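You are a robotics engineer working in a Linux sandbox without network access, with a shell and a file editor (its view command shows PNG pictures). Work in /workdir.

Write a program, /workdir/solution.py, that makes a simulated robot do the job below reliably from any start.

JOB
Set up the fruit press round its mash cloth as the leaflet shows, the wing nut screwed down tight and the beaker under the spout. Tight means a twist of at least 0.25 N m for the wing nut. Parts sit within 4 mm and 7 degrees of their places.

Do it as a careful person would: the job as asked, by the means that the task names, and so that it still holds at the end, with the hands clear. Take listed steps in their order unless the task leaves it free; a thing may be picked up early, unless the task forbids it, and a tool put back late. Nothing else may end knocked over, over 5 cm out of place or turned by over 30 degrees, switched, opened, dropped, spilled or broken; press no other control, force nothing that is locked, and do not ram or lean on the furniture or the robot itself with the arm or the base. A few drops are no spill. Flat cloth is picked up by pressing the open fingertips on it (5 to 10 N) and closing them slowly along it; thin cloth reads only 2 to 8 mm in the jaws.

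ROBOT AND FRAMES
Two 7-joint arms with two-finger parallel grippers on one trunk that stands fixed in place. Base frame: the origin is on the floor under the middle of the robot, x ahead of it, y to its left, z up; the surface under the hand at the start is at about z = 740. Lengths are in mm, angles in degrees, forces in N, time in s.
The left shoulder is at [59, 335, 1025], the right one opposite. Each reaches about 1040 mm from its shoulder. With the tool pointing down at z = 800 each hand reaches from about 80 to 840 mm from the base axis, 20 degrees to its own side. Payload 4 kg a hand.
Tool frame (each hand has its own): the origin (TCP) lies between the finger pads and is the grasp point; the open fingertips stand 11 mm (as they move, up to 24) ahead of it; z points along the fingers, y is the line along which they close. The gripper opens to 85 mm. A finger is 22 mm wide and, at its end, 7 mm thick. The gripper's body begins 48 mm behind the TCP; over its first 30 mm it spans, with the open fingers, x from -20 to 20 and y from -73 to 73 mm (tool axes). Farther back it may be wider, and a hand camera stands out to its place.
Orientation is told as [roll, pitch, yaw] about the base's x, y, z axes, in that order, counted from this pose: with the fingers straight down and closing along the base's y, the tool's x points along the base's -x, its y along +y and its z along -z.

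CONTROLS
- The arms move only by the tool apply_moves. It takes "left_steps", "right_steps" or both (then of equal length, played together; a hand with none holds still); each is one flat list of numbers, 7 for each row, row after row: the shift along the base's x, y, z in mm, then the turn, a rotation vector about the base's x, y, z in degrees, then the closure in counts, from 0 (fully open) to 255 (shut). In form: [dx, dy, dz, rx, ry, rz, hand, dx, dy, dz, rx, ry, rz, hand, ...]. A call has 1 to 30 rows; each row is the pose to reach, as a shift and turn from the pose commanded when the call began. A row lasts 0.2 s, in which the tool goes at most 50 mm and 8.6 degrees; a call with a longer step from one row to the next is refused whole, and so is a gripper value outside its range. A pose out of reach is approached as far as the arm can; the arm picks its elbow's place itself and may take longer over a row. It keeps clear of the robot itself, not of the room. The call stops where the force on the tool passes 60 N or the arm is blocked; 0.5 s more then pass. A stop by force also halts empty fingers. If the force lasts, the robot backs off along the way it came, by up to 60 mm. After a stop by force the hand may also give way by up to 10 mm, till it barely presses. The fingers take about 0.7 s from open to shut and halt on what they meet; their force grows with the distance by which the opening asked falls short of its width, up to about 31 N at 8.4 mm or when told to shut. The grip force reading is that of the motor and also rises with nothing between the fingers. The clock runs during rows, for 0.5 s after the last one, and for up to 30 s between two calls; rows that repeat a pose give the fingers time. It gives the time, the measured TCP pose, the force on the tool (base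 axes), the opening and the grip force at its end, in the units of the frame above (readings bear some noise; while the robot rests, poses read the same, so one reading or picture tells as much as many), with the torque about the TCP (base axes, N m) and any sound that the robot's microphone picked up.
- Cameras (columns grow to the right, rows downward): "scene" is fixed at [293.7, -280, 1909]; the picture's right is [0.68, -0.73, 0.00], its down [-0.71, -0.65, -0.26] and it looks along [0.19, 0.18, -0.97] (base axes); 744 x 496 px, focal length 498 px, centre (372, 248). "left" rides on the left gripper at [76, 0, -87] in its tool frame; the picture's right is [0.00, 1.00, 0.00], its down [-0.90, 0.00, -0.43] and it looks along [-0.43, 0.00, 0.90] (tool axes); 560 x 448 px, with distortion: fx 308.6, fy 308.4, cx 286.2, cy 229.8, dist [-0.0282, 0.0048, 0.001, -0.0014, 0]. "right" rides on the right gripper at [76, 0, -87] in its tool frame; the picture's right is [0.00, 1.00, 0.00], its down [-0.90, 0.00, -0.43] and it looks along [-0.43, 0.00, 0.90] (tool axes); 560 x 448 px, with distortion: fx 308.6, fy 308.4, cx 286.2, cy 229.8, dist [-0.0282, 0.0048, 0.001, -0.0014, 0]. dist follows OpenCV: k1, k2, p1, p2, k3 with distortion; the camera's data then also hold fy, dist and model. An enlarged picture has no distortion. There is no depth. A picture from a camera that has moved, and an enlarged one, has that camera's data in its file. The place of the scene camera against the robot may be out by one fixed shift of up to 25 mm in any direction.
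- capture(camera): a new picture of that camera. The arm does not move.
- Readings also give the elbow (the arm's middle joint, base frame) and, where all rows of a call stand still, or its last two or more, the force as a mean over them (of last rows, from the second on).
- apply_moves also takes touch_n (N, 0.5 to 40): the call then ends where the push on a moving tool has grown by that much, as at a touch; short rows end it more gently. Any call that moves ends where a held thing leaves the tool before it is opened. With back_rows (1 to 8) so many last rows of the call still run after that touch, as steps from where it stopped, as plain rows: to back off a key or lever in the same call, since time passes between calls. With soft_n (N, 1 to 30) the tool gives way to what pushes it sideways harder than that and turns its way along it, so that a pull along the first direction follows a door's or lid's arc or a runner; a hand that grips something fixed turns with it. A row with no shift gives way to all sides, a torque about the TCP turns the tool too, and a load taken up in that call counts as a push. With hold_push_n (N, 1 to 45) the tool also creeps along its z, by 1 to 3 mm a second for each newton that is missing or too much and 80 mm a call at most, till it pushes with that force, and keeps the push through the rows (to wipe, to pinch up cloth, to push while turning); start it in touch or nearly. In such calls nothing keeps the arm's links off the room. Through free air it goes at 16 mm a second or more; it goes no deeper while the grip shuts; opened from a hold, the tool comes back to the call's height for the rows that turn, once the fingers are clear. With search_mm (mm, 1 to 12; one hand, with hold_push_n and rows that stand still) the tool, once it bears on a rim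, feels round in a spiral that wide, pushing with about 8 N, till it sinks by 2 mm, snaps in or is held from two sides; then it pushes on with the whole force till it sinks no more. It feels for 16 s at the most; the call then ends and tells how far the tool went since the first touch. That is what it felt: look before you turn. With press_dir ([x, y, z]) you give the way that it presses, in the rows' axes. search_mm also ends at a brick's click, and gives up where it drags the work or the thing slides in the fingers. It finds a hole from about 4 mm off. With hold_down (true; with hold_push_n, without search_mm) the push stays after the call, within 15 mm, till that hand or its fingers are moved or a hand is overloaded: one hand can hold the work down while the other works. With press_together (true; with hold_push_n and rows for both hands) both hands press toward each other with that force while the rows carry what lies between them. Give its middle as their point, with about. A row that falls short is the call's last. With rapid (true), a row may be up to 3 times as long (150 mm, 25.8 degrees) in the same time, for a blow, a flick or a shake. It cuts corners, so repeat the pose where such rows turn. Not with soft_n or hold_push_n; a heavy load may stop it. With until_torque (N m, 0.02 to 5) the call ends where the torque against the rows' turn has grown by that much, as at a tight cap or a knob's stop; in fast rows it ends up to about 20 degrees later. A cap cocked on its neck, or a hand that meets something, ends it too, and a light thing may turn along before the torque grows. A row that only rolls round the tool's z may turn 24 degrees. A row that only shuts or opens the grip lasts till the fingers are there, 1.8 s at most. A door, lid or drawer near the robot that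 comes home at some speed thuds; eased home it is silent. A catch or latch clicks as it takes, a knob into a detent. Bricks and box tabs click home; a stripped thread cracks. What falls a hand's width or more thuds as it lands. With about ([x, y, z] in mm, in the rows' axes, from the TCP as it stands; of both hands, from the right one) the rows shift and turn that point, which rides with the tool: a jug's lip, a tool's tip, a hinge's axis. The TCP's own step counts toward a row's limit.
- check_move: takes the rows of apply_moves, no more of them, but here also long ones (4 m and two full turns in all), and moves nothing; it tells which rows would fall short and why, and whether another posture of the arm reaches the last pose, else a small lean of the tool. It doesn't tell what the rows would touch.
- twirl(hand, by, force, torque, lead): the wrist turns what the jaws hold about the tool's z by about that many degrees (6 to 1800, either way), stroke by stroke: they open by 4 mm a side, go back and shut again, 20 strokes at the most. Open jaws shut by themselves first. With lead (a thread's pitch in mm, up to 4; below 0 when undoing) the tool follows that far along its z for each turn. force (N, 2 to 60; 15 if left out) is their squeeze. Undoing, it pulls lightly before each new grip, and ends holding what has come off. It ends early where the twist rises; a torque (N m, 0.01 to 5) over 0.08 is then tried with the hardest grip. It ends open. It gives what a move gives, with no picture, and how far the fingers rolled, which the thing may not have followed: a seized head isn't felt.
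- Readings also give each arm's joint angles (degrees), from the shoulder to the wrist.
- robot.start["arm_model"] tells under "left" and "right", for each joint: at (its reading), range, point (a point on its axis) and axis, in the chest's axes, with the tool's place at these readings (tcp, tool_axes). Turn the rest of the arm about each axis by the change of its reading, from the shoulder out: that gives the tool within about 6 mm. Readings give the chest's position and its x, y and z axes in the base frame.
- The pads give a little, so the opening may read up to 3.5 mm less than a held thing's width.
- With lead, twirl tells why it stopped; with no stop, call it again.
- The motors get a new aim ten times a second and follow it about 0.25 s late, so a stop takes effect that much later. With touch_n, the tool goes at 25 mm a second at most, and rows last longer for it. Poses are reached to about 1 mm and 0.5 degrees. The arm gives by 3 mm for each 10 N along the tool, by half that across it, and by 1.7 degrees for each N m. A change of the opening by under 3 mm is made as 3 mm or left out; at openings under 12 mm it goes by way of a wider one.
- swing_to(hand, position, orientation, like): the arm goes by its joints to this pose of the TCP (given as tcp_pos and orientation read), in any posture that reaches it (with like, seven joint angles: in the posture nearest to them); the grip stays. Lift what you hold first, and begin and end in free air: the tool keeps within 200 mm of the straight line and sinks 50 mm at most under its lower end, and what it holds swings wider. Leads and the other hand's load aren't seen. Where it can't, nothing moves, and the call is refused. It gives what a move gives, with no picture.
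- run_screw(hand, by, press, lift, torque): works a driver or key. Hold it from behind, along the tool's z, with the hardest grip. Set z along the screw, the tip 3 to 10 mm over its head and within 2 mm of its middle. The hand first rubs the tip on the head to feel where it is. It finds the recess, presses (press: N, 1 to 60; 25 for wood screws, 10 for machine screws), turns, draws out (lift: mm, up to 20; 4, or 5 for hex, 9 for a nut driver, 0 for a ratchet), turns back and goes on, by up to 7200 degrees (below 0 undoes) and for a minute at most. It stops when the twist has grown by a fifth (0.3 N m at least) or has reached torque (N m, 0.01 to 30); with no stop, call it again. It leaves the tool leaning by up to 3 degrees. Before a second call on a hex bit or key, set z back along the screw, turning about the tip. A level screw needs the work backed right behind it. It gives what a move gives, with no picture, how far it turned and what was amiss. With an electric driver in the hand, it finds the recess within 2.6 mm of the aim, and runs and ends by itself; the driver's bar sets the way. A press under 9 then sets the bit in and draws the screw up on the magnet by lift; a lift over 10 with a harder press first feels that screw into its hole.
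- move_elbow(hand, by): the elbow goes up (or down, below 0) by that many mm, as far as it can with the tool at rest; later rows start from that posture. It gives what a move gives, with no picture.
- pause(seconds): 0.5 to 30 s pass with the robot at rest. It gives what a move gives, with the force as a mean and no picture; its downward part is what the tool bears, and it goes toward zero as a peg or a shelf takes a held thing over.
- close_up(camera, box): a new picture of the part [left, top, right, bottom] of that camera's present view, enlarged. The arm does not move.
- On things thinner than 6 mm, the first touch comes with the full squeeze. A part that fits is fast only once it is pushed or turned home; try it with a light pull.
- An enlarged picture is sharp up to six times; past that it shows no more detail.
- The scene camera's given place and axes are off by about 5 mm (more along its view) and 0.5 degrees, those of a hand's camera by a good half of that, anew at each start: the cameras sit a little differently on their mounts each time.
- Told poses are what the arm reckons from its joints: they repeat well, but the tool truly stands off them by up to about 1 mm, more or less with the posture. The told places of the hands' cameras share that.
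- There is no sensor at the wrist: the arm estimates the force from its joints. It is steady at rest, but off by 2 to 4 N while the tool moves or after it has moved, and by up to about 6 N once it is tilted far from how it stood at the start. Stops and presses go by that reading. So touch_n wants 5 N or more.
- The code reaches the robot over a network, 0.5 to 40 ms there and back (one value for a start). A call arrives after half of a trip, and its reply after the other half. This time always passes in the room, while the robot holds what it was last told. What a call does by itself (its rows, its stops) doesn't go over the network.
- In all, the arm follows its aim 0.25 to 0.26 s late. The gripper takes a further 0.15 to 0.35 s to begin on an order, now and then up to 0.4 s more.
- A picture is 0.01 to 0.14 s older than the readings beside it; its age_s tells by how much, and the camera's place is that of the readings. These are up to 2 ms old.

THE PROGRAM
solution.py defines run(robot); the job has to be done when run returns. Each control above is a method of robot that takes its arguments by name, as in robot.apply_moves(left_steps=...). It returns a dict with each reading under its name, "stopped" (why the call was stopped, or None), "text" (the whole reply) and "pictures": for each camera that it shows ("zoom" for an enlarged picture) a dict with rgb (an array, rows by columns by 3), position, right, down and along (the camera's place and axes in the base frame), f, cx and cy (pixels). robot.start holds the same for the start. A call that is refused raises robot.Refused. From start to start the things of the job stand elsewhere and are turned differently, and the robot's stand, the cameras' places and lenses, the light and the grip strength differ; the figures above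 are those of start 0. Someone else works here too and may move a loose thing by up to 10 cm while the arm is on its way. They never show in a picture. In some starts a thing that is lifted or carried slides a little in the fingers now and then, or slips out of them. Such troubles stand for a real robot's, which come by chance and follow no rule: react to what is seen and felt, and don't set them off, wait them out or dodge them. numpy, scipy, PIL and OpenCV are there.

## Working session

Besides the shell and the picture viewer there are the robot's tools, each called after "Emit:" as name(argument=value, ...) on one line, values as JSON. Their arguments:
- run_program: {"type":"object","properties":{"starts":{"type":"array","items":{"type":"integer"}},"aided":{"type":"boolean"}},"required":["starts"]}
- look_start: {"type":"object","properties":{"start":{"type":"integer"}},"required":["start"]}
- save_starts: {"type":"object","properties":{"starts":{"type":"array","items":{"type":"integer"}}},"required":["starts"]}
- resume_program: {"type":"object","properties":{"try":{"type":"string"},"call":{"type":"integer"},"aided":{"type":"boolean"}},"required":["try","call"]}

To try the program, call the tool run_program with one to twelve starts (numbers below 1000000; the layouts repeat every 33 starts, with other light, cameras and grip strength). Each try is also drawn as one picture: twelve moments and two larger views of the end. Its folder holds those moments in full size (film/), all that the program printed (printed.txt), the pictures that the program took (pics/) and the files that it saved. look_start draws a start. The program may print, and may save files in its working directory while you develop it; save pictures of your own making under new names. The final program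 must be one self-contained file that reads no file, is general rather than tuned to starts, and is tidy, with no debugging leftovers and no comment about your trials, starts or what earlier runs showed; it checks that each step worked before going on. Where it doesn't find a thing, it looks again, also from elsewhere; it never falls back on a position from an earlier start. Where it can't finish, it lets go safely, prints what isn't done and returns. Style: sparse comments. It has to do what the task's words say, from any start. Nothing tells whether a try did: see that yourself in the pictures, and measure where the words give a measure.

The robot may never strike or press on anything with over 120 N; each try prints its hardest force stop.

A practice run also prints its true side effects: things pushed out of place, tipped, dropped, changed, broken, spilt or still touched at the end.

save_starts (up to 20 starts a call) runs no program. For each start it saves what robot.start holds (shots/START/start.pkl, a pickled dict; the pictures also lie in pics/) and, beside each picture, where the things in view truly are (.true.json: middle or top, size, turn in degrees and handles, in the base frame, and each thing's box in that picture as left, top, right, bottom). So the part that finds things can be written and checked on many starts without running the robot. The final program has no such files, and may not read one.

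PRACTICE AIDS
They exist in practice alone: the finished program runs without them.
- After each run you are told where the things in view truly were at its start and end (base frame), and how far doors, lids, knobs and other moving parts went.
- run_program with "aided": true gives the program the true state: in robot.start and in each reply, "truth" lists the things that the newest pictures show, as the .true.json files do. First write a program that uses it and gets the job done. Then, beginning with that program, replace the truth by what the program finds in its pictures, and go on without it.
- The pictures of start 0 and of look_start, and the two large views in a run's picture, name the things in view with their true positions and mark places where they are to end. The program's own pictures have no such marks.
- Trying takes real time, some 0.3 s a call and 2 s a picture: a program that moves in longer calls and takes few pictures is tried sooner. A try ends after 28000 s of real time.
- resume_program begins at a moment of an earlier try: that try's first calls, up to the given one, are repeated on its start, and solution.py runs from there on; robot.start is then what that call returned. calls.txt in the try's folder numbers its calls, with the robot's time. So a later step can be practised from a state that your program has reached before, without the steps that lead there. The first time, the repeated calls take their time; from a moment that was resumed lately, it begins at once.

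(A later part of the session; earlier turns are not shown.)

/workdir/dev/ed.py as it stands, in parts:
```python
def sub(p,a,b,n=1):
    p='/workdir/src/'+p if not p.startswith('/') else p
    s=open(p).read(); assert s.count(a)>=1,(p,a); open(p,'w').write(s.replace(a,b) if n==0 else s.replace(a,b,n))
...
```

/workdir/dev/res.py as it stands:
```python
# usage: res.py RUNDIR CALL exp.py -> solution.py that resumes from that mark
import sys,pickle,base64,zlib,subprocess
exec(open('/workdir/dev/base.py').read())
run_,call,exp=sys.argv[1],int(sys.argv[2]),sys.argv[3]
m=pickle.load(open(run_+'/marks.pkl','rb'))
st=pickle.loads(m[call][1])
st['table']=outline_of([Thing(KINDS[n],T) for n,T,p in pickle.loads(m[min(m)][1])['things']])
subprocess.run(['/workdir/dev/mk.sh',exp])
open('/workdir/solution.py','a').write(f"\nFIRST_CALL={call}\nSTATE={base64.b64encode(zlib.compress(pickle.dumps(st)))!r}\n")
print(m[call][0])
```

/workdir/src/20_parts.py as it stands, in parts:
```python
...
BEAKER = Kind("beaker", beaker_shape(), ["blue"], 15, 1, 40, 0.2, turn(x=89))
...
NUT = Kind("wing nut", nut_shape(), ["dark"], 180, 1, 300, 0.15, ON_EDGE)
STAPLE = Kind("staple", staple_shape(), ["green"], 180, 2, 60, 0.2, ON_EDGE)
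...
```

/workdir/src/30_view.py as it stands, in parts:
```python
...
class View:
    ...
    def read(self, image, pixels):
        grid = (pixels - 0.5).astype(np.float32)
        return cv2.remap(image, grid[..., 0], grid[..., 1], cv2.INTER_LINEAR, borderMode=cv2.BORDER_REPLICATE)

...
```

```bash
cd /workdir && cat src/70_handle.py && diff -r keep/src_052 src
```

```text
# ---------------------------------------------------------------- taking parts and putting them down

NEARBY = np.array([3.0, 3.0, 0.3, 0.1, 0.1, 3.0])
GRIPPED = np.array([0.7, 0.6, 0.5, 0.8, 1.0, 0.8])
STILL = np.array([0.12, 0.12, 0.12, 0.2, 0.2, 0.2])
SAGGED = np.array([0.4, 0.4, 5.0, 0.8, 2.0, 0.8])
SLID = np.array([2.0, 1.0, 3.0, 2.0, 5.0, 2.0])


class Handler(Workplace):
    def pictures(self, arm, thing):
        """The hand's view, and an enlarged one as well if the thing is small."""
        views = [arm.look()]
        if thing.kind is STAPLE:
            pose = views[0].tool @ arm.hold if thing is arm.load else thing.pose
            views.append(arm.look(apply(pose, (0, 0, -12)), 32))
        return views

    def confirm(self, arm, thing):
        """Fits a thing that is about to be taken to a fresh view; raises if it is not there."""
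        views, screens = self.pictures(arm, thing), screens_of(self.things, thing)
        before = thing.pose
        fit = settle(views, thing, screens, NEARBY, 2.5)
        if fit < 0.5:
            found = Thing(thing.kind, before)
            sweep_table(views[:1], found, screens, 12, 12)
            fit, thing.pose = max((fit, thing.pose), (settle(views, found, screens, NEARBY, 2.5) - 0.08, found.pose),
                                  key=lambda option: option[0])
        colours, shown = self.colours_of(views, thing)
        note(f"confirm {thing.kind.name} {difference(before, thing.pose)} e{fit:.2f} c{colours:.2f} n{shown:.2f}")  # dev
        sketch(views, [thing], "confirm")  # dev
        if fit < 0.36 or shown > 0.3 and colours < (0.05 if thing.kind in (NUT, STAPLE) else 0.5):
            self.things.remove(thing)
            raise Setback(f"the {thing.kind.name} is not where it was")
        return views[0]

    def lift(self, arm, spot):
        """Lifts the load straight up, or back along the spot's way in if something stands over it."""
        start, others = arm.aim, [thing for thing in self.things if thing is not arm.load]
        way = np.array([(0, 0, 25), (0, 0, LIFT)])
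        balls = hand_balls(arm.gap, arm.load.shape, arm.hold)
        if spot.place and clearance(arm.side, [raised(start, z) for z in (25, 35, LIFT)], balls, others).min() < -1:
            way = spot.way_in[::-1]
        if any(arm.glide(shift(*offset) @ start, 5, touch=12) for offset in way[:-1]) \
                or arm.glide(shift(*way[-1]) @ start, 10):
            name = arm.load.kind.name
            if arm.holding:
                arm.glide(start, 5, touch=12)
                self.let_go(arm, 4)
            raise Setback(f"the {name} did not come up")
        arm.take_bearing()

    def grasp(self, move):
        arm, grip, thing = self.arms[move.side], move.grip, move.thing
        self.focus = arm, thing.pose[:3, 3]
        on_thing = inverse(thing.pose) @ move.source @ grip.pose
        others = [other for other in self.things if other is not thing]
        _, opening, way = approach(arm.side, thing.pose @ on_thing, grip.width, thing, others)
        arm.ask_gap(opening)
        self.travel(arm, shift(*LIFT * way) @ thing.pose @ on_thing)
        view = self.confirm(arm, thing)
        aim = thing.pose @ on_thing @ inverse(view.tool) @ arm.pose
        met = arm.glide(shift(*32 * way) @ aim, 8) or arm.glide(aim, 5, touch=8)
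        if not met:
            arm.set_gap(grip.width - 5 if thing.kind is BEAKER else 0)
        note(f"  gripped {met} gap {arm.gap} of {grip.width} force {arm.force} off {difference(aim, arm.pose)}")  # dev
        if met or abs(arm.gap - grip.width) > 3.4:
            thing.bad_grips.append(grip.pose)
            arm.set_gap(opening)
            arm.glide(shift(*LIFT * way) @ aim, 8)
            raise Setback(f"the fingers did not get hold of the {thing.kind.name}")
        thing.pose, thing.place = thing.pose @ on_thing @ inverse(grip.pose), None
        arm.load, arm.grip, arm.hold = thing, grip, inverse(grip.pose)
        _, arm.hold = self.fit_hold(arm, self.pictures(arm, thing), arm.hold, GRIPPED, 2.5)
        note(f"  grasp {difference(np.eye(4), arm.hold @ arm.grip.pose)} e{_:.2f}")  # dev

    def fit_hold(self, arm, views, hold, spread, reach):
        """How well the load fits the views when it may differ so much from this hold, and the hold found."""
        thing, tool = arm.load, views[0].tool
        hanging = tool @ shift(z=fingertip(arm.gap) - 6) @ turn(y=np.degrees(np.arctan2(-tool[2, 0], -tool[2, 2])))
        thing.pose = tool @ hold
        motion, fit = refine(views, [thing], spread, screens_of(self.things, thing), hanging, reach)
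        return fit, inverse(tool) @ motion @ thing.pose

    def check_hold(self, arm, views):
        """Measures anew how the load sits in the fingers, in which it may have slid down or swung."""
        thing, tool = arm.load, views[0].tool
        pads = tool @ shift(z=fingertip(arm.gap) - 6)
        down = unit(tool[2, 1] * tool[:3, 1] - UP)
        swung = [shift(*5 * down) @ nudge(pads, [0, 0, 0, 0, angle, 0]) @ tool @ arm.hold
                 for angle in range(-25, 26, 5)]
        slid = sweep(views, thing.shape, swung, np.array([down, 0.4 * np.cross(down, tool[:3, 1])]), 10, 1.25,
                     screens_of(self.things, thing))
        guesses = (arm.hold, STILL, 0.6), (arm.hold, SAGGED, 3.0), (inverse(tool) @ slid, SLID, 2.0)
        options = [self.fit_hold(arm, views, *guess) for guess in guesses]
        fit, arm.hold = options[np.argmax([fit - doubt for (fit, _), doubt in zip(options, (0, 0.1, 0.2))])]
        thing.pose = tool @ arm.hold
        note(f"  hold {difference(np.eye(4), arm.hold @ arm.grip.pose)} e{'/'.join(f'{o[0]:.2f}' for o in options)} gap {arm.gap} f {arm.force}")  # dev
        if fit < 0.2 or not arm.holding:
            raise Setback(f"the {thing.kind.name} is not in the fingers as it was")

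    def between_lugs(self, views, goal):
        """A staple's goal, moved to the middle between the two holes as these views show them."""
        lugs = [Thing(LUG, self.base.pose @ turn(z=90 - 90 * np.sign((inverse(self.base.pose) @ goal)[1, 3]))
                      @ shift(*LUG_HOLE * [k, 1], TRAY_FLOOR + LUG_TOP)) for k in (1, -1)]
        before = np.array([lug.pose[:3, 3] for lug in lugs])
        for lug in lugs:
            settle(views, lug, screens_of(self.of_kind(STAPLE)), ON_TABLE * [0.2, 0.2, 1, 1, 1, 0.1], 1.5)
        after = np.array([lug.pose[:3, 3] for lug in lugs])
        note("  lugs", apply(inverse(self.base.pose), after).ravel())  # dev
        a, b = before[1] - before[0], after[1] - after[0]
        return moved(goal, np.r_[(after - before).mean(0), np.degrees(np.cross(unit(a), unit(b))) * 0.5 * UP])

    def sight(self, arm, spot, index):
        """The aim that would bring the load to this pose of the spot, as the hand's camera now sees the two."""
        views = self.pictures(arm, arm.load)
        self.check_hold(arm, views)
        if spot.place:
            self.check_assembly(views)
        elif spot.support:
            settle(views, spot.support, screens_of(self.things, spot.support))
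        goal = spot.poses[index]
        if spot.place and spot.place.kind is STAPLE:
            goal = self.between_lugs(views, goal)
        sketch(views, self.assembly + [arm.load], "sight")  # dev
        return goal @ inverse(arm.load.pose) @ arm.pose

    def line_up(self, arm, spot, index):
        """Brings the load over its seat; gives the aim at which it would sit there."""
        for attempt in range(3):
            arm.take_bearing()
            seat = self.sight(arm, spot, index)
            error = difference(arm.aim @ arm.hold, shift(*spot.way_in[-1]) @ seat @ arm.hold)
            note(f"  line up {error} lag {difference(arm.aim, arm.pose)}")  # dev
            if np.abs(error).max() > 12:
                raise Setback(f"the {arm.load.kind.name} has shifted in the fingers")
            if np.abs(error).max() < 1.5 or attempt == 2:
                return seat
            arm.glide(shift(*spot.way_in[-1]) @ seat, 3)

    def lower(self, arm, spot, seat):
        """Lowers the load till it bears; tells how far above the seat that was."""
        top = arm.aim[2, 3] - seat[2, 3]
        heights = [top] + [z for z in (*range(46, 12, -4), 12, 10, 8, 6, 4, 2, 0.5, -1, -1) if z < top - 1]
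        arm.feel([shift(*spot.at_height(z)) @ seat for z in heights], 8)
        note(f"  lowered: left {arm.pose[2, 3] - seat[2, 3]:.1f} force {arm.force} lag {difference(arm.aim, arm.pose)}")  # dev
        if not arm.holding:
            raise Setback(f"the {arm.load.kind.name} slipped out")
        return arm.pose[2, 3] - seat[2, 3]

    def goal_cost(self, arm, spot):
        """The cost of putting the load down at this spot as it is held now, and the best pose's index."""
        others = [thing for thing in self.things if thing is not arm.load]
        best = best_goal(arm.side, arm.load.kind, Grip(inverse(arm.hold), arm.grip.width, 0), spot, others)
        if best[1] is None and np.abs(difference(np.eye(4), arm.hold @ arm.grip.pose)).max() < 4:
            return best_goal(arm.side, arm.load.kind, arm.grip, spot, others)
        return best

    def goal_index(self, arm, spot):
        index = self.goal_cost(arm, spot)[1]
        if index is None:
            raise Setback(f"the {arm.load.kind.name} cannot be put there as it is held")
        return index

    def come_near(self, arm, entry):
        """Stops over this pose of the load, above the spindle if it can, to see that the press is still there."""
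        lowest = apply(entry, arm.load.shape.corners)[:, 2].min()
        balls = hand_balls(arm.gap, arm.load.shape, arm.hold)
        others = [thing for thing in self.things if thing is not arm.load]
        for rise in np.arange(min(TABLE + SPINDLE_TOP + 10 - lowest, 130), 30, -20):
            stop = raised(entry, rise) @ inverse(arm.hold)
            if strain(arm.side, stop) < 0.95 and clearance(arm.side, [stop], balls, others)[0] > 10:
                self.travel(arm, stop)
                views = self.pictures(arm, arm.load)
                self.check_hold(arm, views)
                try:
                    return self.check_assembly(views)
                except Setback:
                    return self.check_assembly(self.base_views([arm]))

    def put(self, arm, spot):
        thing, index = arm.load, self.goal_index(arm, spot)
        if spot.place:
            planned = spot.poses[index] @ inverse(arm.hold)
            self.come_near(arm, shift(*spot.way_in[0]) @ spot.poses[index])
            if np.abs(difference(planned, spot.poses[index] @ inverse(arm.hold))).max() > 4:
                index = self.goal_index(arm, spot)
        self.travel(arm, shift(*spot.way_in[0]) @ spot.poses[index] @ inverse(arm.hold))
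        seat = self.sight(arm, spot, index)
        if np.abs(difference(arm.aim, shift(*spot.way_in[0]) @ seat)).max() > 6:
            raise Setback(f"the {thing.kind.name} has shifted in the fingers")
        try:
            self.seat(arm, spot, index, seat)
        except Setback:
            for offset in spot.way_in[::-1]:
                if arm.holding and offset[2] > arm.aim[2, 3] - seat[2, 3]:
                    arm.glide(shift(*offset) @ seat, 5, touch=12)
            raise
        thing.pose = spot.poses[index]
        if thing.kind is NUT:
            thing.pose = thing.pose @ turn(z=heading(arm.pose @ arm.hold) - heading(thing.pose))
        self.let_go(arm, spot.slack)
        if spot.support and spot.support.kind is HOLDER:
            thing.pose = raised(thing.pose, -SLOT_DROP)

    def seat(self, arm, spot, index, seat):
        for offset in spot.way_in[1:]:
            if arm.glide(shift(*offset) @ seat, 5, touch=10):
                raise Setback(f"the {arm.load.kind.name} met something on its way in")
        allowance = np.inf if not spot.support else 2.5 if arm.load.kind is BLOCK else 9.0
        for miss in ((0, 0), (1, 0), (-1, 0), (0, 1), (0, -1)):
            seat = self.line_up(arm, spot, index)
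            mark("lower")  # dev
            if self.lower(arm, spot, nudge(self.base.pose, [*miss, 0, 0, 0, 0]) @ seat) < allowance:
                if not spot.place or arm.load.kind is not NUT or self.start_thread(arm):
                    return
            arm.glide(shift(*spot.way_in[-1]) @ seat, 5, touch=12)
        raise Misfit(f"the {arm.load.kind.name} does not go into its place")

    def start_thread(self, arm):
        """Presses the nut on while turning it a little; tells whether a light pull then finds it fast."""
        start = arm.pose
        axis = shift(*(start @ arm.hold)[:3, 3])
        arm.play([nudge(axis, [0, 0, -depth, 0, 0, -angle]) @ start
                  for depth, angle in ((2, 0), (4, 0), (4, 0), (4, 5), (4, 10), (4, 15), (4, 20))])
        pressed = arm.pose
        arm.glide(raised(arm.aim, pressed[2, 3] - arm.aim[2, 3] + 3.5), 3)
        fast = arm.pose[2, 3] - pressed[2, 3] < 1.8
        note(f"  thread: pressed {pressed[2, 3] - start[2, 3]:.1f} z {(pressed @ arm.hold)[2, 3] - TABLE:.1f} rose {arm.pose[2, 3] - pressed[2, 3]:.1f} force {arm.force}")  # dev
        arm.glide(raised(arm.aim, -3.5), 3)
        return fast

    def let_go(self, arm, slack):
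        arm.set_gap(arm.grip.width + 2 * slack)
        thing, arm.load = arm.load, None
        way = -65 * arm.pose[:3, 2] if thing.aslant else way_out(arm.side, arm.pose, arm.gap, self.things)[1]
        note(f"  let go: gap {arm.gap} force {arm.force} way {way}")  # dev
        start = arm.aim
        if arm.play([shift(*(share * way)) @ start for share in (0.04, 0.1, 0.18, 0.3, 0.45, 0.65, 0.85, 1, 1)]):
            raise Setback("the hand was caught on its way out")
        arm.take_bearing()

    def carry_out(self, move):
        """Takes a part and puts it down; a part that is still held after a setback is tried again."""
        arm = self.arms[move.side]
        self.grasp(move)
        self.lift(arm, move.spot)
        self.check_hold(arm, self.pictures(arm, move.thing))
        for attempt in range(3):
            try:
                return self.put(arm, move.spot)
            except Setback as setback:
                if not arm.holding or attempt == 2 or isinstance(setback, Misfit):
                    move.thing.bad_grips.append(move.grip.pose)
                    raise
                note("SETBACK, trying again:", setback)  # dev

    def push_out(self, thing):
        """Pushes a part that cannot be gripped toward more room, with the shut fingertips."""
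        push = choose_push(thing, self.things, self.table)
        if push:
            side, pose, stroke = push
            arm = self.arms[side]
            self.focus = arm, thing.middle + stroke
            arm.ask_gap(0)
            self.travel(arm, raised(pose, LIFT))
            self.things.remove(thing)
            if not arm.glide(pose, 5, touch=8):
                note(f"PUSH {thing.kind.name} by {stroke} lean {180 - tilt(pose):.0f} f {arm.force}")  # dev
                arm.glide(shift(*stroke) @ pose, 5, touch=10)
                note(f"  pushed to {difference(pose, arm.pose)} f {arm.force}")  # dev
                arm.glide(shift(*-8 * unit(stroke)) @ arm.aim, 4)
            arm.glide(raised(arm.aim, LIFT), 8, touch=12)

    def set_down(self, arm):
        """Puts the load back on the table, by touch alone if need be."""
        thing = arm.load
        with contextlib.suppress(Setback):
            self.check_hold(arm, self.pictures(arm, thing))
            spots = joined(self.stands(thing)) + joined(self.beds(thing))
            for spot in [spot for spot in spots if self.goal_cost(arm, spot)[1] is not None][:1]:
                self.put(arm, spot)
        if arm.holding:
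            for place in free_places(thing, self.things, self.table, 8):
                over = from_course(arm.side, np.r_[place, TABLE + 150, arm.course[3:]])[0]
                over[:2, 3] += place - apply(over @ arm.hold, thing.shape.middle)[:2]
                if strain(arm.side, np.array([over, raised(over, -130)]), True).max() < 1:
                    with contextlib.suppress(Setback):
                        self.travel(arm, over)
                        break
            arm.glide(raised(arm.aim, TABLE + 15 - arm.aim[2, 3]), 5, touch=8)
            self.focus = arm, arm.pose[:3, 3]
            thing.pose = arm.pose @ arm.hold
            self.let_go(arm, 8)
        self.back_off(arm)

    def back_off(self, arm):
        """Lifts the hand clear after a setback and takes note of a load that is gone."""
        self.rig.call("pause", seconds=1.0)
        arm.aim = arm.pose
        if arm.load and not arm.holding:
            self.things.remove(arm.load)
            self.focus, arm.load = (arm, arm.pose[:3, 3]), None
        others = [thing for thing in self.things if thing is not arm.load]
        if clearance(arm.side, [arm.pose], hand_balls(arm.gap, arm.load and arm.load.shape, arm.hold), others)[0] < 4:
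            way = 40 * UP if arm.load else way_out(arm.side, arm.pose, arm.gap, others)[1]
            arm.glide(shift(*way) @ arm.aim, 5, touch=15)


diff -r keep/src_052/20_parts.py src/20_parts.py
27,28c27,28
<     shape.prism(arc(6.9, count=24), CLOTH_TOP, SPINDLE_TOP - 3, paint="steel", edges="s")
<     shape.prism(arc(5.2, count=16), SPINDLE_TOP - 3, SPINDLE_TOP + 0.4, paint="steel", edges="t")
---
>     shape.prism(arc(6.9, count=24), CLOTH_TOP, SPINDLE_TOP - 3, paint="bright", edges="s")
>     shape.prism(arc(5.2, count=16), SPINDLE_TOP - 3, SPINDLE_TOP + 0.4, paint="bright", edges="t")
40c40
<             shape.prism([0.98 * a, a, b, 0.98 * b], z0, z1, paint="steel", edges="")
---
>             shape.prism([0.98 * a, a, b, 0.98 * b], z0, z1, paint="bright", edges="")
51c51
<     shape.prism(rectangle(-8, 8, -11.5, 7.9), -10.8, 0, T, "steel")
---
>     shape.prism(rectangle(-8, 8, -11.5, 7.9), -10.8, 0, T, "bright")
108c108
<         shape.prism(arc(2.0, count=16, centre=(x, 0)), -22, 0, paint="steel", edges="sb")
---
>         shape.prism(arc(2.0, count=16, centre=(x, 0)), -22, 0, paint="bright", edges="sb")
121c121
<     shape.prism(arc(25), 0, 3, paint="white", edges="")
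---
>     shape.prism(arc(25), 0, 3, paint="bright", edges="")
124c124
<         shape.prism([22 * a, 25 * a, 25 * b, 22 * b], 3, 49.8, paint="white", edges="")
---
>         shape.prism([22 * a, 25 * a, 25 * b, 22 * b], 3, 49.8, paint="bright", edges="")
141a142
>     Its looks are itself and, if other colours tell it when it has toppled, a like kind with those.
145c146
<         self.name, self.shape, self.paints, self.bed = name, shape, paints, bed
---
>         self.name, self.shape, self.paints, self.bed, self.looks = name, shape, paints, bed, [self]
161a163
> BEAKER.looks.append(Kind("toppled beaker", BEAKER.shape, ["bright", "blue"], 15, 1, 1800))
diff -r keep/src_052/30_view.py src/30_view.py
175c175
<         odds = dict(red=red, green=green, wood=wood, blue=blue, dark=dark,
---
>         odds = dict(red=red, green=green, wood=wood, blue=blue, dark=dark, bright=plain * ramp(light, 0.1, 0.3),
diff -r keep/src_052/35_fit.py src/35_fit.py
181c181
< def colour_fit(views, kind, pose, screens):
---
> def colour_fit(views, thing, screens):
182a183,187
>     fits = [look_fit(views, look, thing.pose, screens) for look in thing.kind.looks[:1 + thing.toppled]]
>     return max(fits, key=lambda fit: fit[0] * min(fit[1], 0.5))
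> 
> 
> def look_fit(views, kind, pose, screens):
221c226
<     colours, shown = colour_fit(views, thing.kind, thing.pose, screens)
---
>     colours, shown = colour_fit(views, thing, screens)
258,259c263,264
<     for view in views:
<         for pixel, _, area in view.blobs(kind.paints[0], view.clear_of(screens, kind.paints)):
---
>     for view, look in itertools.product(views, kind.looks):
>         for pixel, _, area in view.blobs(look.paints[0], view.clear_of(screens, look.paints)):
261c266
<             if 0.5 * kind.least_area < area / view.scale(low) ** 2 < 8 * kind.shape.radius ** 2:
---
>             if 0.5 * look.least_area < area / view.scale(low) ** 2 < 8 * kind.shape.radius ** 2:
343c348,349
<     options += [option for pose in stray_poses(whole, kind, point, screens) for option in at_rest(Thing(kind, pose))]
---
>     options += [option for look in kind.looks for pose in stray_poses(whole, look, point, screens)
>                 for option in at_rest(Thing(kind, pose))]
diff -r keep/src_052/60_scene.py src/60_scene.py
153c153
<         return colour_fit(whole, thing.kind, thing.pose, screens_of(self.solid_things, thing))
---
>         return colour_fit(whole, thing, screens_of(self.solid_things, thing))
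```

```bash
cd /workdir && cat src/60_scene.py && cat dev/e15.py && grep -n "confirm\|MARK\|FOUND\|Setback\|setback" runs/056_start27/notes.txt | head -60
```

```text
# ---------------------------------------------------------------- getting about and knowing where things are

STEADY = np.array([2.0, 2.0, 0.3, 0.06, 0.06, 0.5])
SEATED = np.array([2.0, 2.0, 2.0, 3.0, 3.0, 3.0])
LEVEL = np.array([2.0, 2.0, 0.2, 0.2, 0.2, 3.0])
WAY_DOWN = [(0, 0, 40), (0, 0, 14)]
SLOT_DROP = 4.0  # a staple is let go this far above its block, to leave room for the fingers


class Workplace:
    """The two arms and what is known of the things on the table."""

    def __init__(self, robot):
        self.rig = Rig(robot)
        self.arms = {arm.side: arm for arm in self.rig.arms}
        self.things = [Thing(UNSEEN, shift(z=TABLE))]
        self.rng = np.random.default_rng(0)
        self.focus = self.table = None

    def of_kind(self, kind):
        return [thing for thing in self.things if thing.kind is kind]

    @property
    def base(self):
        return self.of_kind(BASE)[0]

    @property
    def assembly(self):
        return [thing for thing in self.things if thing.kind is BASE or thing.place]

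    @property
    def solid_things(self):
        return [thing for thing in self.things if thing.kind is not UNSEEN]

    def on_press(self, thing):
        x, y, _ = apply(inverse(self.base.pose) @ thing.pose, thing.shape.middle)
        return abs(x) < 115 and -165 < y < 110

    def slots(self):
        return [holder.pose @ shift(x, 0, 30.3) for holder in self.of_kind(HOLDER) for x in (-32, 32)]

    def free_slots(self):
        return [slot for slot in self.slots()
                if not any(alike(STAPLE, slot, staple.pose) for staple in self.of_kind(STAPLE))]

    def table_spots(self, thing, orientation, count):
        """Spots at which a part can wait turned like this: one for each of a few free places and each heading."""
        poses = thing.shape.resting(orientation) @ np.array(likenesses(thing.kind))
        return [Spot(shift(*place, TABLE) @ turn(z=yaw) @ poses, WAY_DOWN)
                for place in free_places(thing, self.things, self.table, count)
                for yaw in range(0, thing.kind.period if tilt(orientation) < 5 else 360, 30)]

    def stands(self, thing, count=5):
        """Spots at which a part can wait upright."""
        if thing.kind is not STAPLE:
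            return self.table_spots(thing, np.eye(4), count)
        return [Spot(raised(slot, SLOT_DROP) @ np.array(likenesses(STAPLE)), [(0, 0, 46), (0, 0, 23)], support=holder)
                for holder in self.of_kind(HOLDER) for slot in self.free_slots()]

    def beds(self, thing):
        """Spots at which a part can wait on its side."""
        return self.table_spots(thing, thing.kind.bed, 5)

    def slants(self, thing):
        """Spots from which a flat part sinks over on to its foot, the gentlest first."""
        feet = [shift(*place, TABLE) @ turn(z=yaw)
                for place in free_places(thing, self.things, self.table, 6) for yaw in range(0, 360, 30)]
        return [Spot([foot @ thing.shape.resting(turn(x=slope) @ turn(z=way))
                      for foot in feet for way in range(0, 360, 90)], WAY_DOWN) for slope in (35, 48, 60)]

    def park(self, arm):
        if not arm.parked:
            self.go(arm, tool_pose((400, 570 * arm.side, 1080), 140 * arm.side))
            arm.parked = True
        if arm.wound_up:
            arm.unwind()

    def travel(self, arm, pose):
        self.park(self.arms[-arm.side])
        if arm.wound_up:
            self.park(arm)
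        self.go(arm, pose)

    def go(self, arm, pose):
        balls = hand_balls(arm.gap, arm.load and arm.load.shape, arm.hold)
        obstacles = [thing for thing in self.things if thing is not arm.load]
        routes = (plan_route(arm.side, arm.course, to_course(arm.side, pose), balls, obstacles, dome, self.rng)
                  for dome in [base.pose[:2, 3] for base in self.of_kind(BASE)] + [None])
        route = next((route for route in routes if route is not None), None)
        if route is None:
            raise Setback("no clear way for the arm")
        arm.parked = False
        trouble = arm.play(arm.paced(route, 32 if arm.load else 45) + [pose])
        note(f"    go {arm.name} {arm.reading('joint angles')} {self.rig.readings['clock']}")  # dev
        if trouble == "out of reach":
            arm.ease_joints()
        if trouble:
            raise Setback(f"the arm was stopped: {trouble}")
        arm.lift_elbow()
        arm.take_bearing()

    def viewpoints(self, arm, target, distance, spin=180.0, slant=0.0):
        """Poses from which the hand can look at the target, those nearest this spin and slant first."""
        angles = np.array(list(itertools.product(range(0, 360, 15), range(45, 140, 9))))
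        poses = np.array([viewpoint(target, distance, *pair) for pair in angles])
        strains = strain(arm.side, poses)
        spins = 180 - arm.side * posture(arm.side, poses)[3]
        costs = np.abs(spins - spin) / 50 + np.abs(np.abs(angles[:, 1] - 90) - slant) / 15 + strains ** 2
        order = [k for k in np.argsort(costs) if strains[k] < 0.85 and arm.side * poses[k, 1, 3] > -330][:40]
        if not order:
            return []
        balls = hand_balls(OPEN, arm.load and arm.load.shape, arm.hold)
        gaps = clearance(arm.side, poses[order], balls, [thing for thing in self.things if thing is not arm.load])
        return poses[order][gaps >= ROOMY - 1]

    def look_at(self, arm, target, distance, spin=180.0, slant=0.0):
        """A list with a view of the target, empty if the arm cannot get one."""
        for pose in self.viewpoints(arm, np.asarray(target, float), distance, spin, slant)[:3]:
            try:
                self.travel(arm, pose)
            except Setback:
                arm.aim = arm.pose
                continue
            view = arm.look()
            if arm.load:
                view.screens.append((arm.load.shape, view.tool @ arm.hold, 2.0))
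            return [view]
        return []

    def table_views(self, variant=0):
        views = []
        for arm in self.arms.values():
            for x, y, spin in ((470, 440, 180), (750, 400, 130), (790, 110, 200), (470, 130, 250)):
                spin = 180 + arm.side * wrap(spin - 180 + 110 * variant, 280)
                views += self.look_at(arm, (x, arm.side * y, TABLE), 450, spin, 12 * (variant % 3))
        for view in views:
            view.learn_cast()
        return views

    def base_views(self, arms, details=()):
        """Views of the press from several sides, each followed by enlarged ones round these points."""
        views = []
        for arm, spin in itertools.product(arms, (100, 0, -100)):
            for view in self.look_at(arm, self.base.pose[:3, 3] + 110 * UP, 330, 180 + arm.side * spin, 25):
                views += [view] + [arm.look(point, 32) for point in details]
        return views

    def missing(self, kind):
        return kind.count - len(self.of_kind(kind))

    def colours_of(self, views, thing):
        whole = [view for view in views if not view.enlarged]
        return colour_fit(whole, thing, screens_of(self.solid_things, thing))

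    def fill_slots(self, views):
        for staple in (Thing(STAPLE, slot) for slot in self.free_slots()):
            if self.missing(STAPLE) and self.colours_of(views, staple)[0] > 0.15:
                self.things.append(staple)

    def still_there(self, views, thing):
        if self.colours_of(views, thing)[1] < 0.5:
            return True
        least = thing.kind.least_score
        if thing.kind is STAPLE:
            return self.colours_of(views, thing)[0] > 0.7 * least
        fit = settle(views, thing, screens_of(self.things, thing))
        note(f"  still there? {thing.kind.name} e{fit:.2f} c{self.colours_of(views, thing)[0]:.2f}")  # dev
        return fit > 0.68 or fit > min(1.7 * least, 0.56) and fit * self.colours_of(views, thing)[0] > 0.7 * least

    def forget_moved(self, views):
        """Forgets the loose things that these views show to be gone."""
        for thing in list(self.things):
            if thing.kind in (STAPLE, *LOOSE) and not thing.place and not self.still_there(views, thing):
                note(f"gone: {thing.kind.name} {thing.pose[:3, 3]}")  # dev
                self.things.remove(thing)

    def seek(self, kind, views, near):
        """Looks closely at the likeliest places for a missing thing; tells whether it was found."""
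        screens = screens_of(self.solid_things)
        for point in stray_points(views, kind, screens, near)[:3]:
            arm = max(self.rig.arms, key=lambda arm: arm.side * point[1] - 200 * arm.parked)
            close = []
            for spin in (80, 180, 280):
                for view in self.look_at(arm, point, 180 + 1.5 * kind.shape.radius, spin, 25):
                    close += [view, arm.look(point, 45)] if kind is STAPLE else [view]
            whole = [view for view in close if not view.enlarged]
            points = [other for other in stray_points(whole, kind, screens, point)
                      if np.linalg.norm((other - point)[:2]) < 90]
            note(f"SEEK {kind.name} at {point} in {len(close)} views: {points[:2]}")  # dev
            likely = self.free_slots() if kind is STAPLE else []
            found = next(filter(None, (find_stray(close, kind, p, self.solid_things, likely) for p in points[:3])), [])
            sketch(close, found, "seek")  # dev
            if found:
                self.things += found
                note(f"FOUND {kind.name} {found[0].middle} {heading(found[0].pose):.0f} t{tilt(found[0].pose):.0f}")  # dev
                return True
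        return False

    def seek_on_wood(self, kind, views):
        found = find_on_wood(views, kind, self.base, self.solid_things) if kind in (BOARD, BLOCK) else []
        for thing in found:  # dev
            note(f"FOUND on wood {kind.name} {thing.middle} {heading(thing.pose):.0f} t{tilt(thing.pose):.0f}")  # dev
        self.things += found
        return bool(found)

    def refresh(self, views, near):
        """Brings the map of the loose things up to date; tells whether all of them are in it."""
        self.forget_moved(views)
        return all([all(self.seek_on_wood(kind, views) or self.seek(kind, views, near)
                        for _ in range(self.missing(kind))) for kind in (*LOOSE, STAPLE)])

    def fit_assembly(self, views, parts, motion, spread, reach):
        """How well these parts of the press fit the views after about this motion, and the motion found."""
        frame = motion @ self.base.pose @ shift(z=CLOTH_TOP)
        copies = [Thing(thing.kind, motion @ thing.pose) for thing in parts]
        screens = screens_of([thing for thing in self.things if thing not in parts])
        change, fit = refine(views, copies, spread, screens, frame, reach)
        step = difference(frame, change @ frame)
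        note(f"  assembly {step} e{fit:.2f}")  # dev
        return fit, moved(frame, step * [1, 1, 0, 0, 0, 1]) @ inverse(frame) @ motion

    def check_assembly(self, views, but=None):
        """Lets the map follow any shift of the press over the table that these views show."""
        parts = [thing for thing in self.assembly if thing is not but]
        fit, motion = self.fit_assembly(views, parts, np.eye(4), STEADY, 2.5)
        if fit < 0.55:
            poses = [shift(x, y) @ self.base.pose @ turn(z=yaw)
                     for x, y, yaw in itertools.product((-75, 0, 75), (-75, 0, 75), range(-18, 19, 6))]
            loads = screens_of([arm.load for arm in self.rig.arms if arm.load])
            far = sweep([view for view in views if not view.enlarged], BASE.shape, poses, np.eye(3)[:2], 36, 4.0, loads)
            far_fit, far_motion = self.fit_assembly(views, parts, far @ inverse(self.base.pose), ON_TABLE, 6)
            if far_fit > max(fit + 0.1, 0.5):
                note("PRESS MOVED", difference(self.base.pose, far_motion @ self.base.pose))  # dev
                fit, motion = far_fit, far_motion
        if fit < 0.25:
            raise Setback("the press is not where it was")
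        for thing in self.assembly:
            thing.pose = motion @ thing.pose

    def inspect(self, views, thing, place):
        """Fits a part that should be in this place to the views; tells whether it is there."""
        screens, meant, options = screens_of(self.things, thing), thing.pose, []
        for thing.pose, spread, doubt in ((meant, LEVEL, 0), (meant, SEATED, 0.1 / len(views) ** 2)):
            options.append((settle(views, thing, screens, spread, 2.5) - doubt, thing.pose))
        fit, thing.pose = max(options, key=lambda option: option[0])
        distance, angle = misfit(place, inverse(self.base.pose) @ thing.pose)
        sketch(views, self.assembly + [thing], "verify")  # dev
        note(f"VERIFY {place.name} {distance:.1f} mm {angle:.1f} deg e{options[0][0]:.2f}/{options[1][0]:.2f}")  # dev
        colours, shown = self.colours_of(views, thing)
        note(f"  colours {colours:.2f} {shown:.2f}")  # dev
        absent = thing.kind in (STAPLE, PLATE, BEAKER) and shown > 0.2 and colours < 0.2
        return fit > 0.4 and not absent and distance < 3.2 and angle < 5.5

    def look_again(self, arm, near, views, everywhere):
        """Looks round the place where something went wrong and, if need be, over the whole table."""
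        views += [view for spin in (110, 250) for view in self.look_at(arm, np.r_[near[:2], TABLE], 380, spin, 18)]
        complete = self.refresh(views, near) and not everywhere
        for variant in range(2):
            complete = complete or self.refresh(self.table_views(variant + everywhere), near)

    def find_rest(self, views):
        if self.missing(LEAFLET):
            self.things += find_leaflet(views, self.solid_things)
        for kind in LOOSE:
            self.things += find(views, kind, self.missing(kind), self.solid_things)
        self.fill_slots(views)

    def find_base(self):
        """Finds the base and roughly how the cameras sit; looks anew if the views disagree on its place."""
        unseen = list(self.things)
        for variant in range(3):
            self.things = list(unseen)
            for arm in self.rig.arms:
                arm.camera.mount = np.eye(4)
            views = self.table_views(variant)
            self.things += find(views, BASE, 1, [])
            if not self.missing(BASE):
                views += self.base_views(self.rig.arms[::-1])
                calibrate(views, [self.base], 18)
                fits = [settle([view], Thing(BASE, self.base.pose), [], STEADY, 2.5) for view in views
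                        if len(view.visible(BASE.shape, self.base.pose)) > 60]
                note("base fits", np.array(fits))  # dev
                if min(fits, default=0) > 0.45:
                    break
        if self.missing(BASE):
            raise Setback("the press base is not in sight")
        return views

    def survey(self):
        """Finds everything and learns how the hand cameras sit."""
        views = self.find_base()
        self.find_rest(views)
        calibrate(views, [thing for thing in self.solid_things if thing.kind not in (LEAFLET, STAPLE)])
        for variant in range(3):
            if any(self.missing(kind) for kind in (LEAFLET, STAPLE, *LOOSE)):
                self.find_rest(self.table_views(variant) if variant else views)
        self.things = self.solid_things
        self.table = outline_of(self.things)
        for arm in self.arms.values():  # dev
            note(arm.name, difference(np.eye(4), arm.camera.mount))  # dev
        for thing in self.things:  # dev
            note(thing.kind.name, thing.pose[:3, 3].round(1), round(heading(thing.pose), 1), round(tilt(thing.pose), 2))  # dev


MOST_SECONDS=2000; MOST_IN_A_ROW=4
STEPS[:]=STEPS[-1:]
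class Tester(Job):
    drops=0
    def square_staples(self,views): pass
    def put(self,arm,spot):
        if spot.place and self.drops:
            self.drops-=1
            index=self.goal_cost(arm,spot)[1]
            pose=shift(*spot.way_in[0])@spot.poses[index]@inverse(arm.hold)
            route=plan_route(arm.side,arm.course,to_course(arm.side,pose),hand_balls(arm.gap,arm.load.shape,arm.hold),[t for t in self.things if t is not arm.load],self.base.pose[:2,3],self.rng)
            self.park(self.arms[-arm.side])
            rows=arm.paced(route,32); arm.play(rows[:self.dice.integers(1,max(2,len(rows)*2//3))])
            if self.dice.uniform()<0.7: arm.glide(arm.aim@turn(y=self.dice.choice([-20,20])),8)
            arm.set_gap(min(arm.grip.width+9,OPEN)); arm.set_gap(0)
            note(f"TEST DROP {arm.load.kind.name} at {(arm.pose@arm.hold)[:3,3]}")
            raise Setback('test drop')
        return super().put(arm,spot)
def exp(robot):
    job=Tester(robot); job.dice=np.random.default_rng(int(abs(job.rig.arms[0].pose[0,3]*1000))+1); job.drops=3
    if 'STATE' not in globals(): job.survey()
    job.work(); job.finish()
run=recorded(exp)
64:[32] MARK step
68:[35] confirm beaker [-0.27  0.39 -0.16  0.   -0.02 -0.03] e0.86 c0.81 n1.00
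74:[46] MARK recover
128:[65] FOUND beaker [ 741.76 -303.29  765.68] 42 t90
129:[65] MARK step
132:[67] confirm beaker [-0.17 -0.34 -0.38  0.02  0.02  0.63] e0.65 c0.47 n1.00
134:[67] MARK recover
181:[84] FOUND beaker [ 741.63 -303.35  765.7 ] 42 t90
204:[102] MARK step
207:[104] confirm beaker [ 0.69 -0.77 -0.37  0.02  0.02  0.39] e0.67 c0.50 n1.00
209:[104] MARK recover
259:[122] FOUND beaker [ 741.76 -303.32  765.68] 42 t90
284:[142] MARK step
287:[144] confirm beaker [ 0.38 -1.02 -0.4   0.03  0.02  0.54] e0.65 c0.49 n1.00
```

```bash
cd /workdir && python - <<'E'
exec(open('/workdir/dev/ed.py').read())
sub('src/70_handle.py','''        if fit < 0.36 or shown > 0.3 and colours < (0.05 if thing.kind in (NUT, STAPLE) else 0.5):
''','''        least = 0.05 if thing.kind in (NUT, STAPLE) else 0.2 if thing.kind is BEAKER and thing.toppled else 0.5
        if fit < 0.36 or shown > 0.3 and colours < least:
''')
E
sed -n 28,36p src/70_handle.py; cat dev/ed.py; python dev/res.py runs/056_start27 65 dev/e15.py
```

```text
                                  key=lambda option: option[0])
        colours, shown = self.colours_of(views, thing)
        note(f"confirm {thing.kind.name} {difference(before, thing.pose)} e{fit:.2f} c{colours:.2f} n{shown:.2f}")  # dev
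        sketch(views, [thing], "confirm")  # dev
        if fit < 0.36 or shown > 0.3 and colours < (0.05 if thing.kind in (NUT, STAPLE) else 0.5):
            self.things.remove(thing)
            raise Setback(f"the {thing.kind.name} is not where it was")
        return views[0]

def sub(p,a,b,n=1):
    p='/workdir/src/'+p if not p.startswith('/') else p
    s=open(p).read(); assert s.count(a)>=1,(p,a); open(p,'w').write(s.replace(a,b) if n==0 else s.replace(a,b,n))
def between(p,a,b,new):
    p='/workdir/src/'+p; s=open(p).read(); i=s.index(a); j=s.index(b,i) if b else len(s); open(p,'w').write(s[:i]+new+s[j:])
step
Traceback (most recent call last):
  File "<stdin>", line 2, in <module>
  File "<string>", line 3, in sub
FileNotFoundError: [Errno 2] No such file or directory: '/workdir/src/src/70_handle.py'
```

```bash
cd /workdir && python - <<'E'
exec(open('/workdir/dev/ed.py').read())
sub('70_handle.py','''        if fit < 0.36 or shown > 0.3 and colours < (0.05 if thing.kind in (NUT, STAPLE) else 0.5):
''','''        least = 0.05 if thing.kind in (NUT, STAPLE) else 0.2 if thing.kind is BEAKER and thing.toppled else 0.5
        if fit < 0.36 or shown > 0.3 and colours < least:
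''')
E
sed -n 28,36p src/70_handle.py; python dev/res.py runs/056_start27 65 dev/e15.py
```

```text
                                  key=lambda option: option[0])
        colours, shown = self.colours_of(views, thing)
        note(f"confirm {thing.kind.name} {difference(before, thing.pose)} e{fit:.2f} c{colours:.2f} n{shown:.2f}")  # dev
        sketch(views, [thing], "confirm")  # dev
        least = 0.05 if thing.kind in (NUT, STAPLE) else 0.2 if thing.kind is BEAKER and thing.toppled else 0.5
        if fit < 0.36 or shown > 0.3 and colours < least:
            self.things.remove(thing)
            raise Setback(f"the {thing.kind.name} is not where it was")
        return views[0]
step
```

Emit:
resume_program(try="056_start27", call=65)

```text
start 27: the program ran to its end; ended at 207 s after 29 calls; force stops 0; side effects: press beaker is still touched; picture: runs/057_start27/film.png
truly, at the start (base frame, mm): press base middle [645.0, -57.0, 863.0], turned 83.0 degrees; basket half middle [740.0, 197.0, 786.0], turned 134.0 degrees; locking staple middle [685.0, -243.0, 767.0], turned -90.0 degrees; basket half middle [601.0, 271.0, 786.0], turned 2.0 degrees; locking staple middle [684.0, -307.0, 767.0], turned -90.0 degrees; half board middle [489.0, 169.0, 753.0], turned -108.0 degrees; half board middle [483.0, 396.0, 753.0], turned 83.0 degrees; notched block middle [479.0, -544.0, 750.0], turned -135.0 degrees; notched block middle [703.0, -399.0, 750.0], turned -92.0 degrees; notched block middle [469.0, -241.0, 750.0], turned -13.0 degrees; notched block middle [602.0, -231.0, 750.0], turned -149.0 degrees; pressure plate middle [466.0, -347.0, 750.0], turned -31.0 degrees; juice beaker middle [583.0, -509.0, 766.0], turned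 152.0 degrees; wing nut middle [605.0, -340.0, 755.0], turned 154.0 degrees; staple block middle [684.0, -275.0, 755.0], turned -90.0 degrees
truly, at the end (base frame, mm): press base middle [645.0, -57.0, 863.0], turned 83.0 degrees; basket half middle [740.0, 197.0, 786.0], turned 134.0 degrees; locking staple middle [684.0, -243.0, 767.0], turned -91.0 degrees; basket half middle [601.0, 271.0, 786.0], turned 2.0 degrees; locking staple middle [684.0, -307.0, 767.0], turned -91.0 degrees; half board middle [489.0, 169.0, 753.0], turned -108.0 degrees; half board middle [483.0, 396.0, 753.0], turned 83.0 degrees; notched block middle [479.0, -544.0, 750.0], turned -135.0 degrees; notched block middle [703.0, -399.0, 750.0], turned -92.0 degrees; notched block middle [469.0, -241.0, 750.0], turned -13.0 degrees; notched block middle [602.0, -231.0, 750.0], turned -149.0 degrees; pressure plate middle [466.0, -347.0, 750.0], turned -31.0 degrees; juice beaker middle [461.0, -29.0, 811.0], turned 14.0 degrees; wing nut middle [605.0, -340.0, 755.0], turned 154.0 degrees; staple block middle [684.0, -275.0, 755.0], turned -91.0 degrees
Traceback (most recent call last):
  File "solution.py", line 2789, in run
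    try: fn(r)
         ~~^^^
  File "solution.py", line 2815, in exp
    job.work(); job.finish()
    ~~~~~~~~^^
  File "solution.py", line 2696, in work
    if not self.advance():
           ~~~~~~~~~~~~^^
  File "solution.py", line 2682, in advance
    self.serve(self.next_places())
    ~~~~~~~~~~^^^^^^^^^^^^^^^^^^^^
  File "solution.py", line 2597, in serve
    self.carry_out(move)
    ~~~~~~~~~~~~~~^^^^^^
  File "solution.py", line 2354, in carry_out
    return self.put(arm, move.spot)
           ~~~~~~~~^^^^^^^^^^^^^^^^
  File "solution.py", line 2806, in put
    rows=arm.paced(route,32); arm.play(rows[:self.dice.integers(1,max(2,len(rows)*2//3))])
  File "solution.py", line 1739, in paced
    for a, b in zip(courses, courses[1:]):
                             ~~~~~~~^^^^
TypeError: 'NoneType' object is not subscriptable
MB 193 calls 94 real time 47 cpu 8
```

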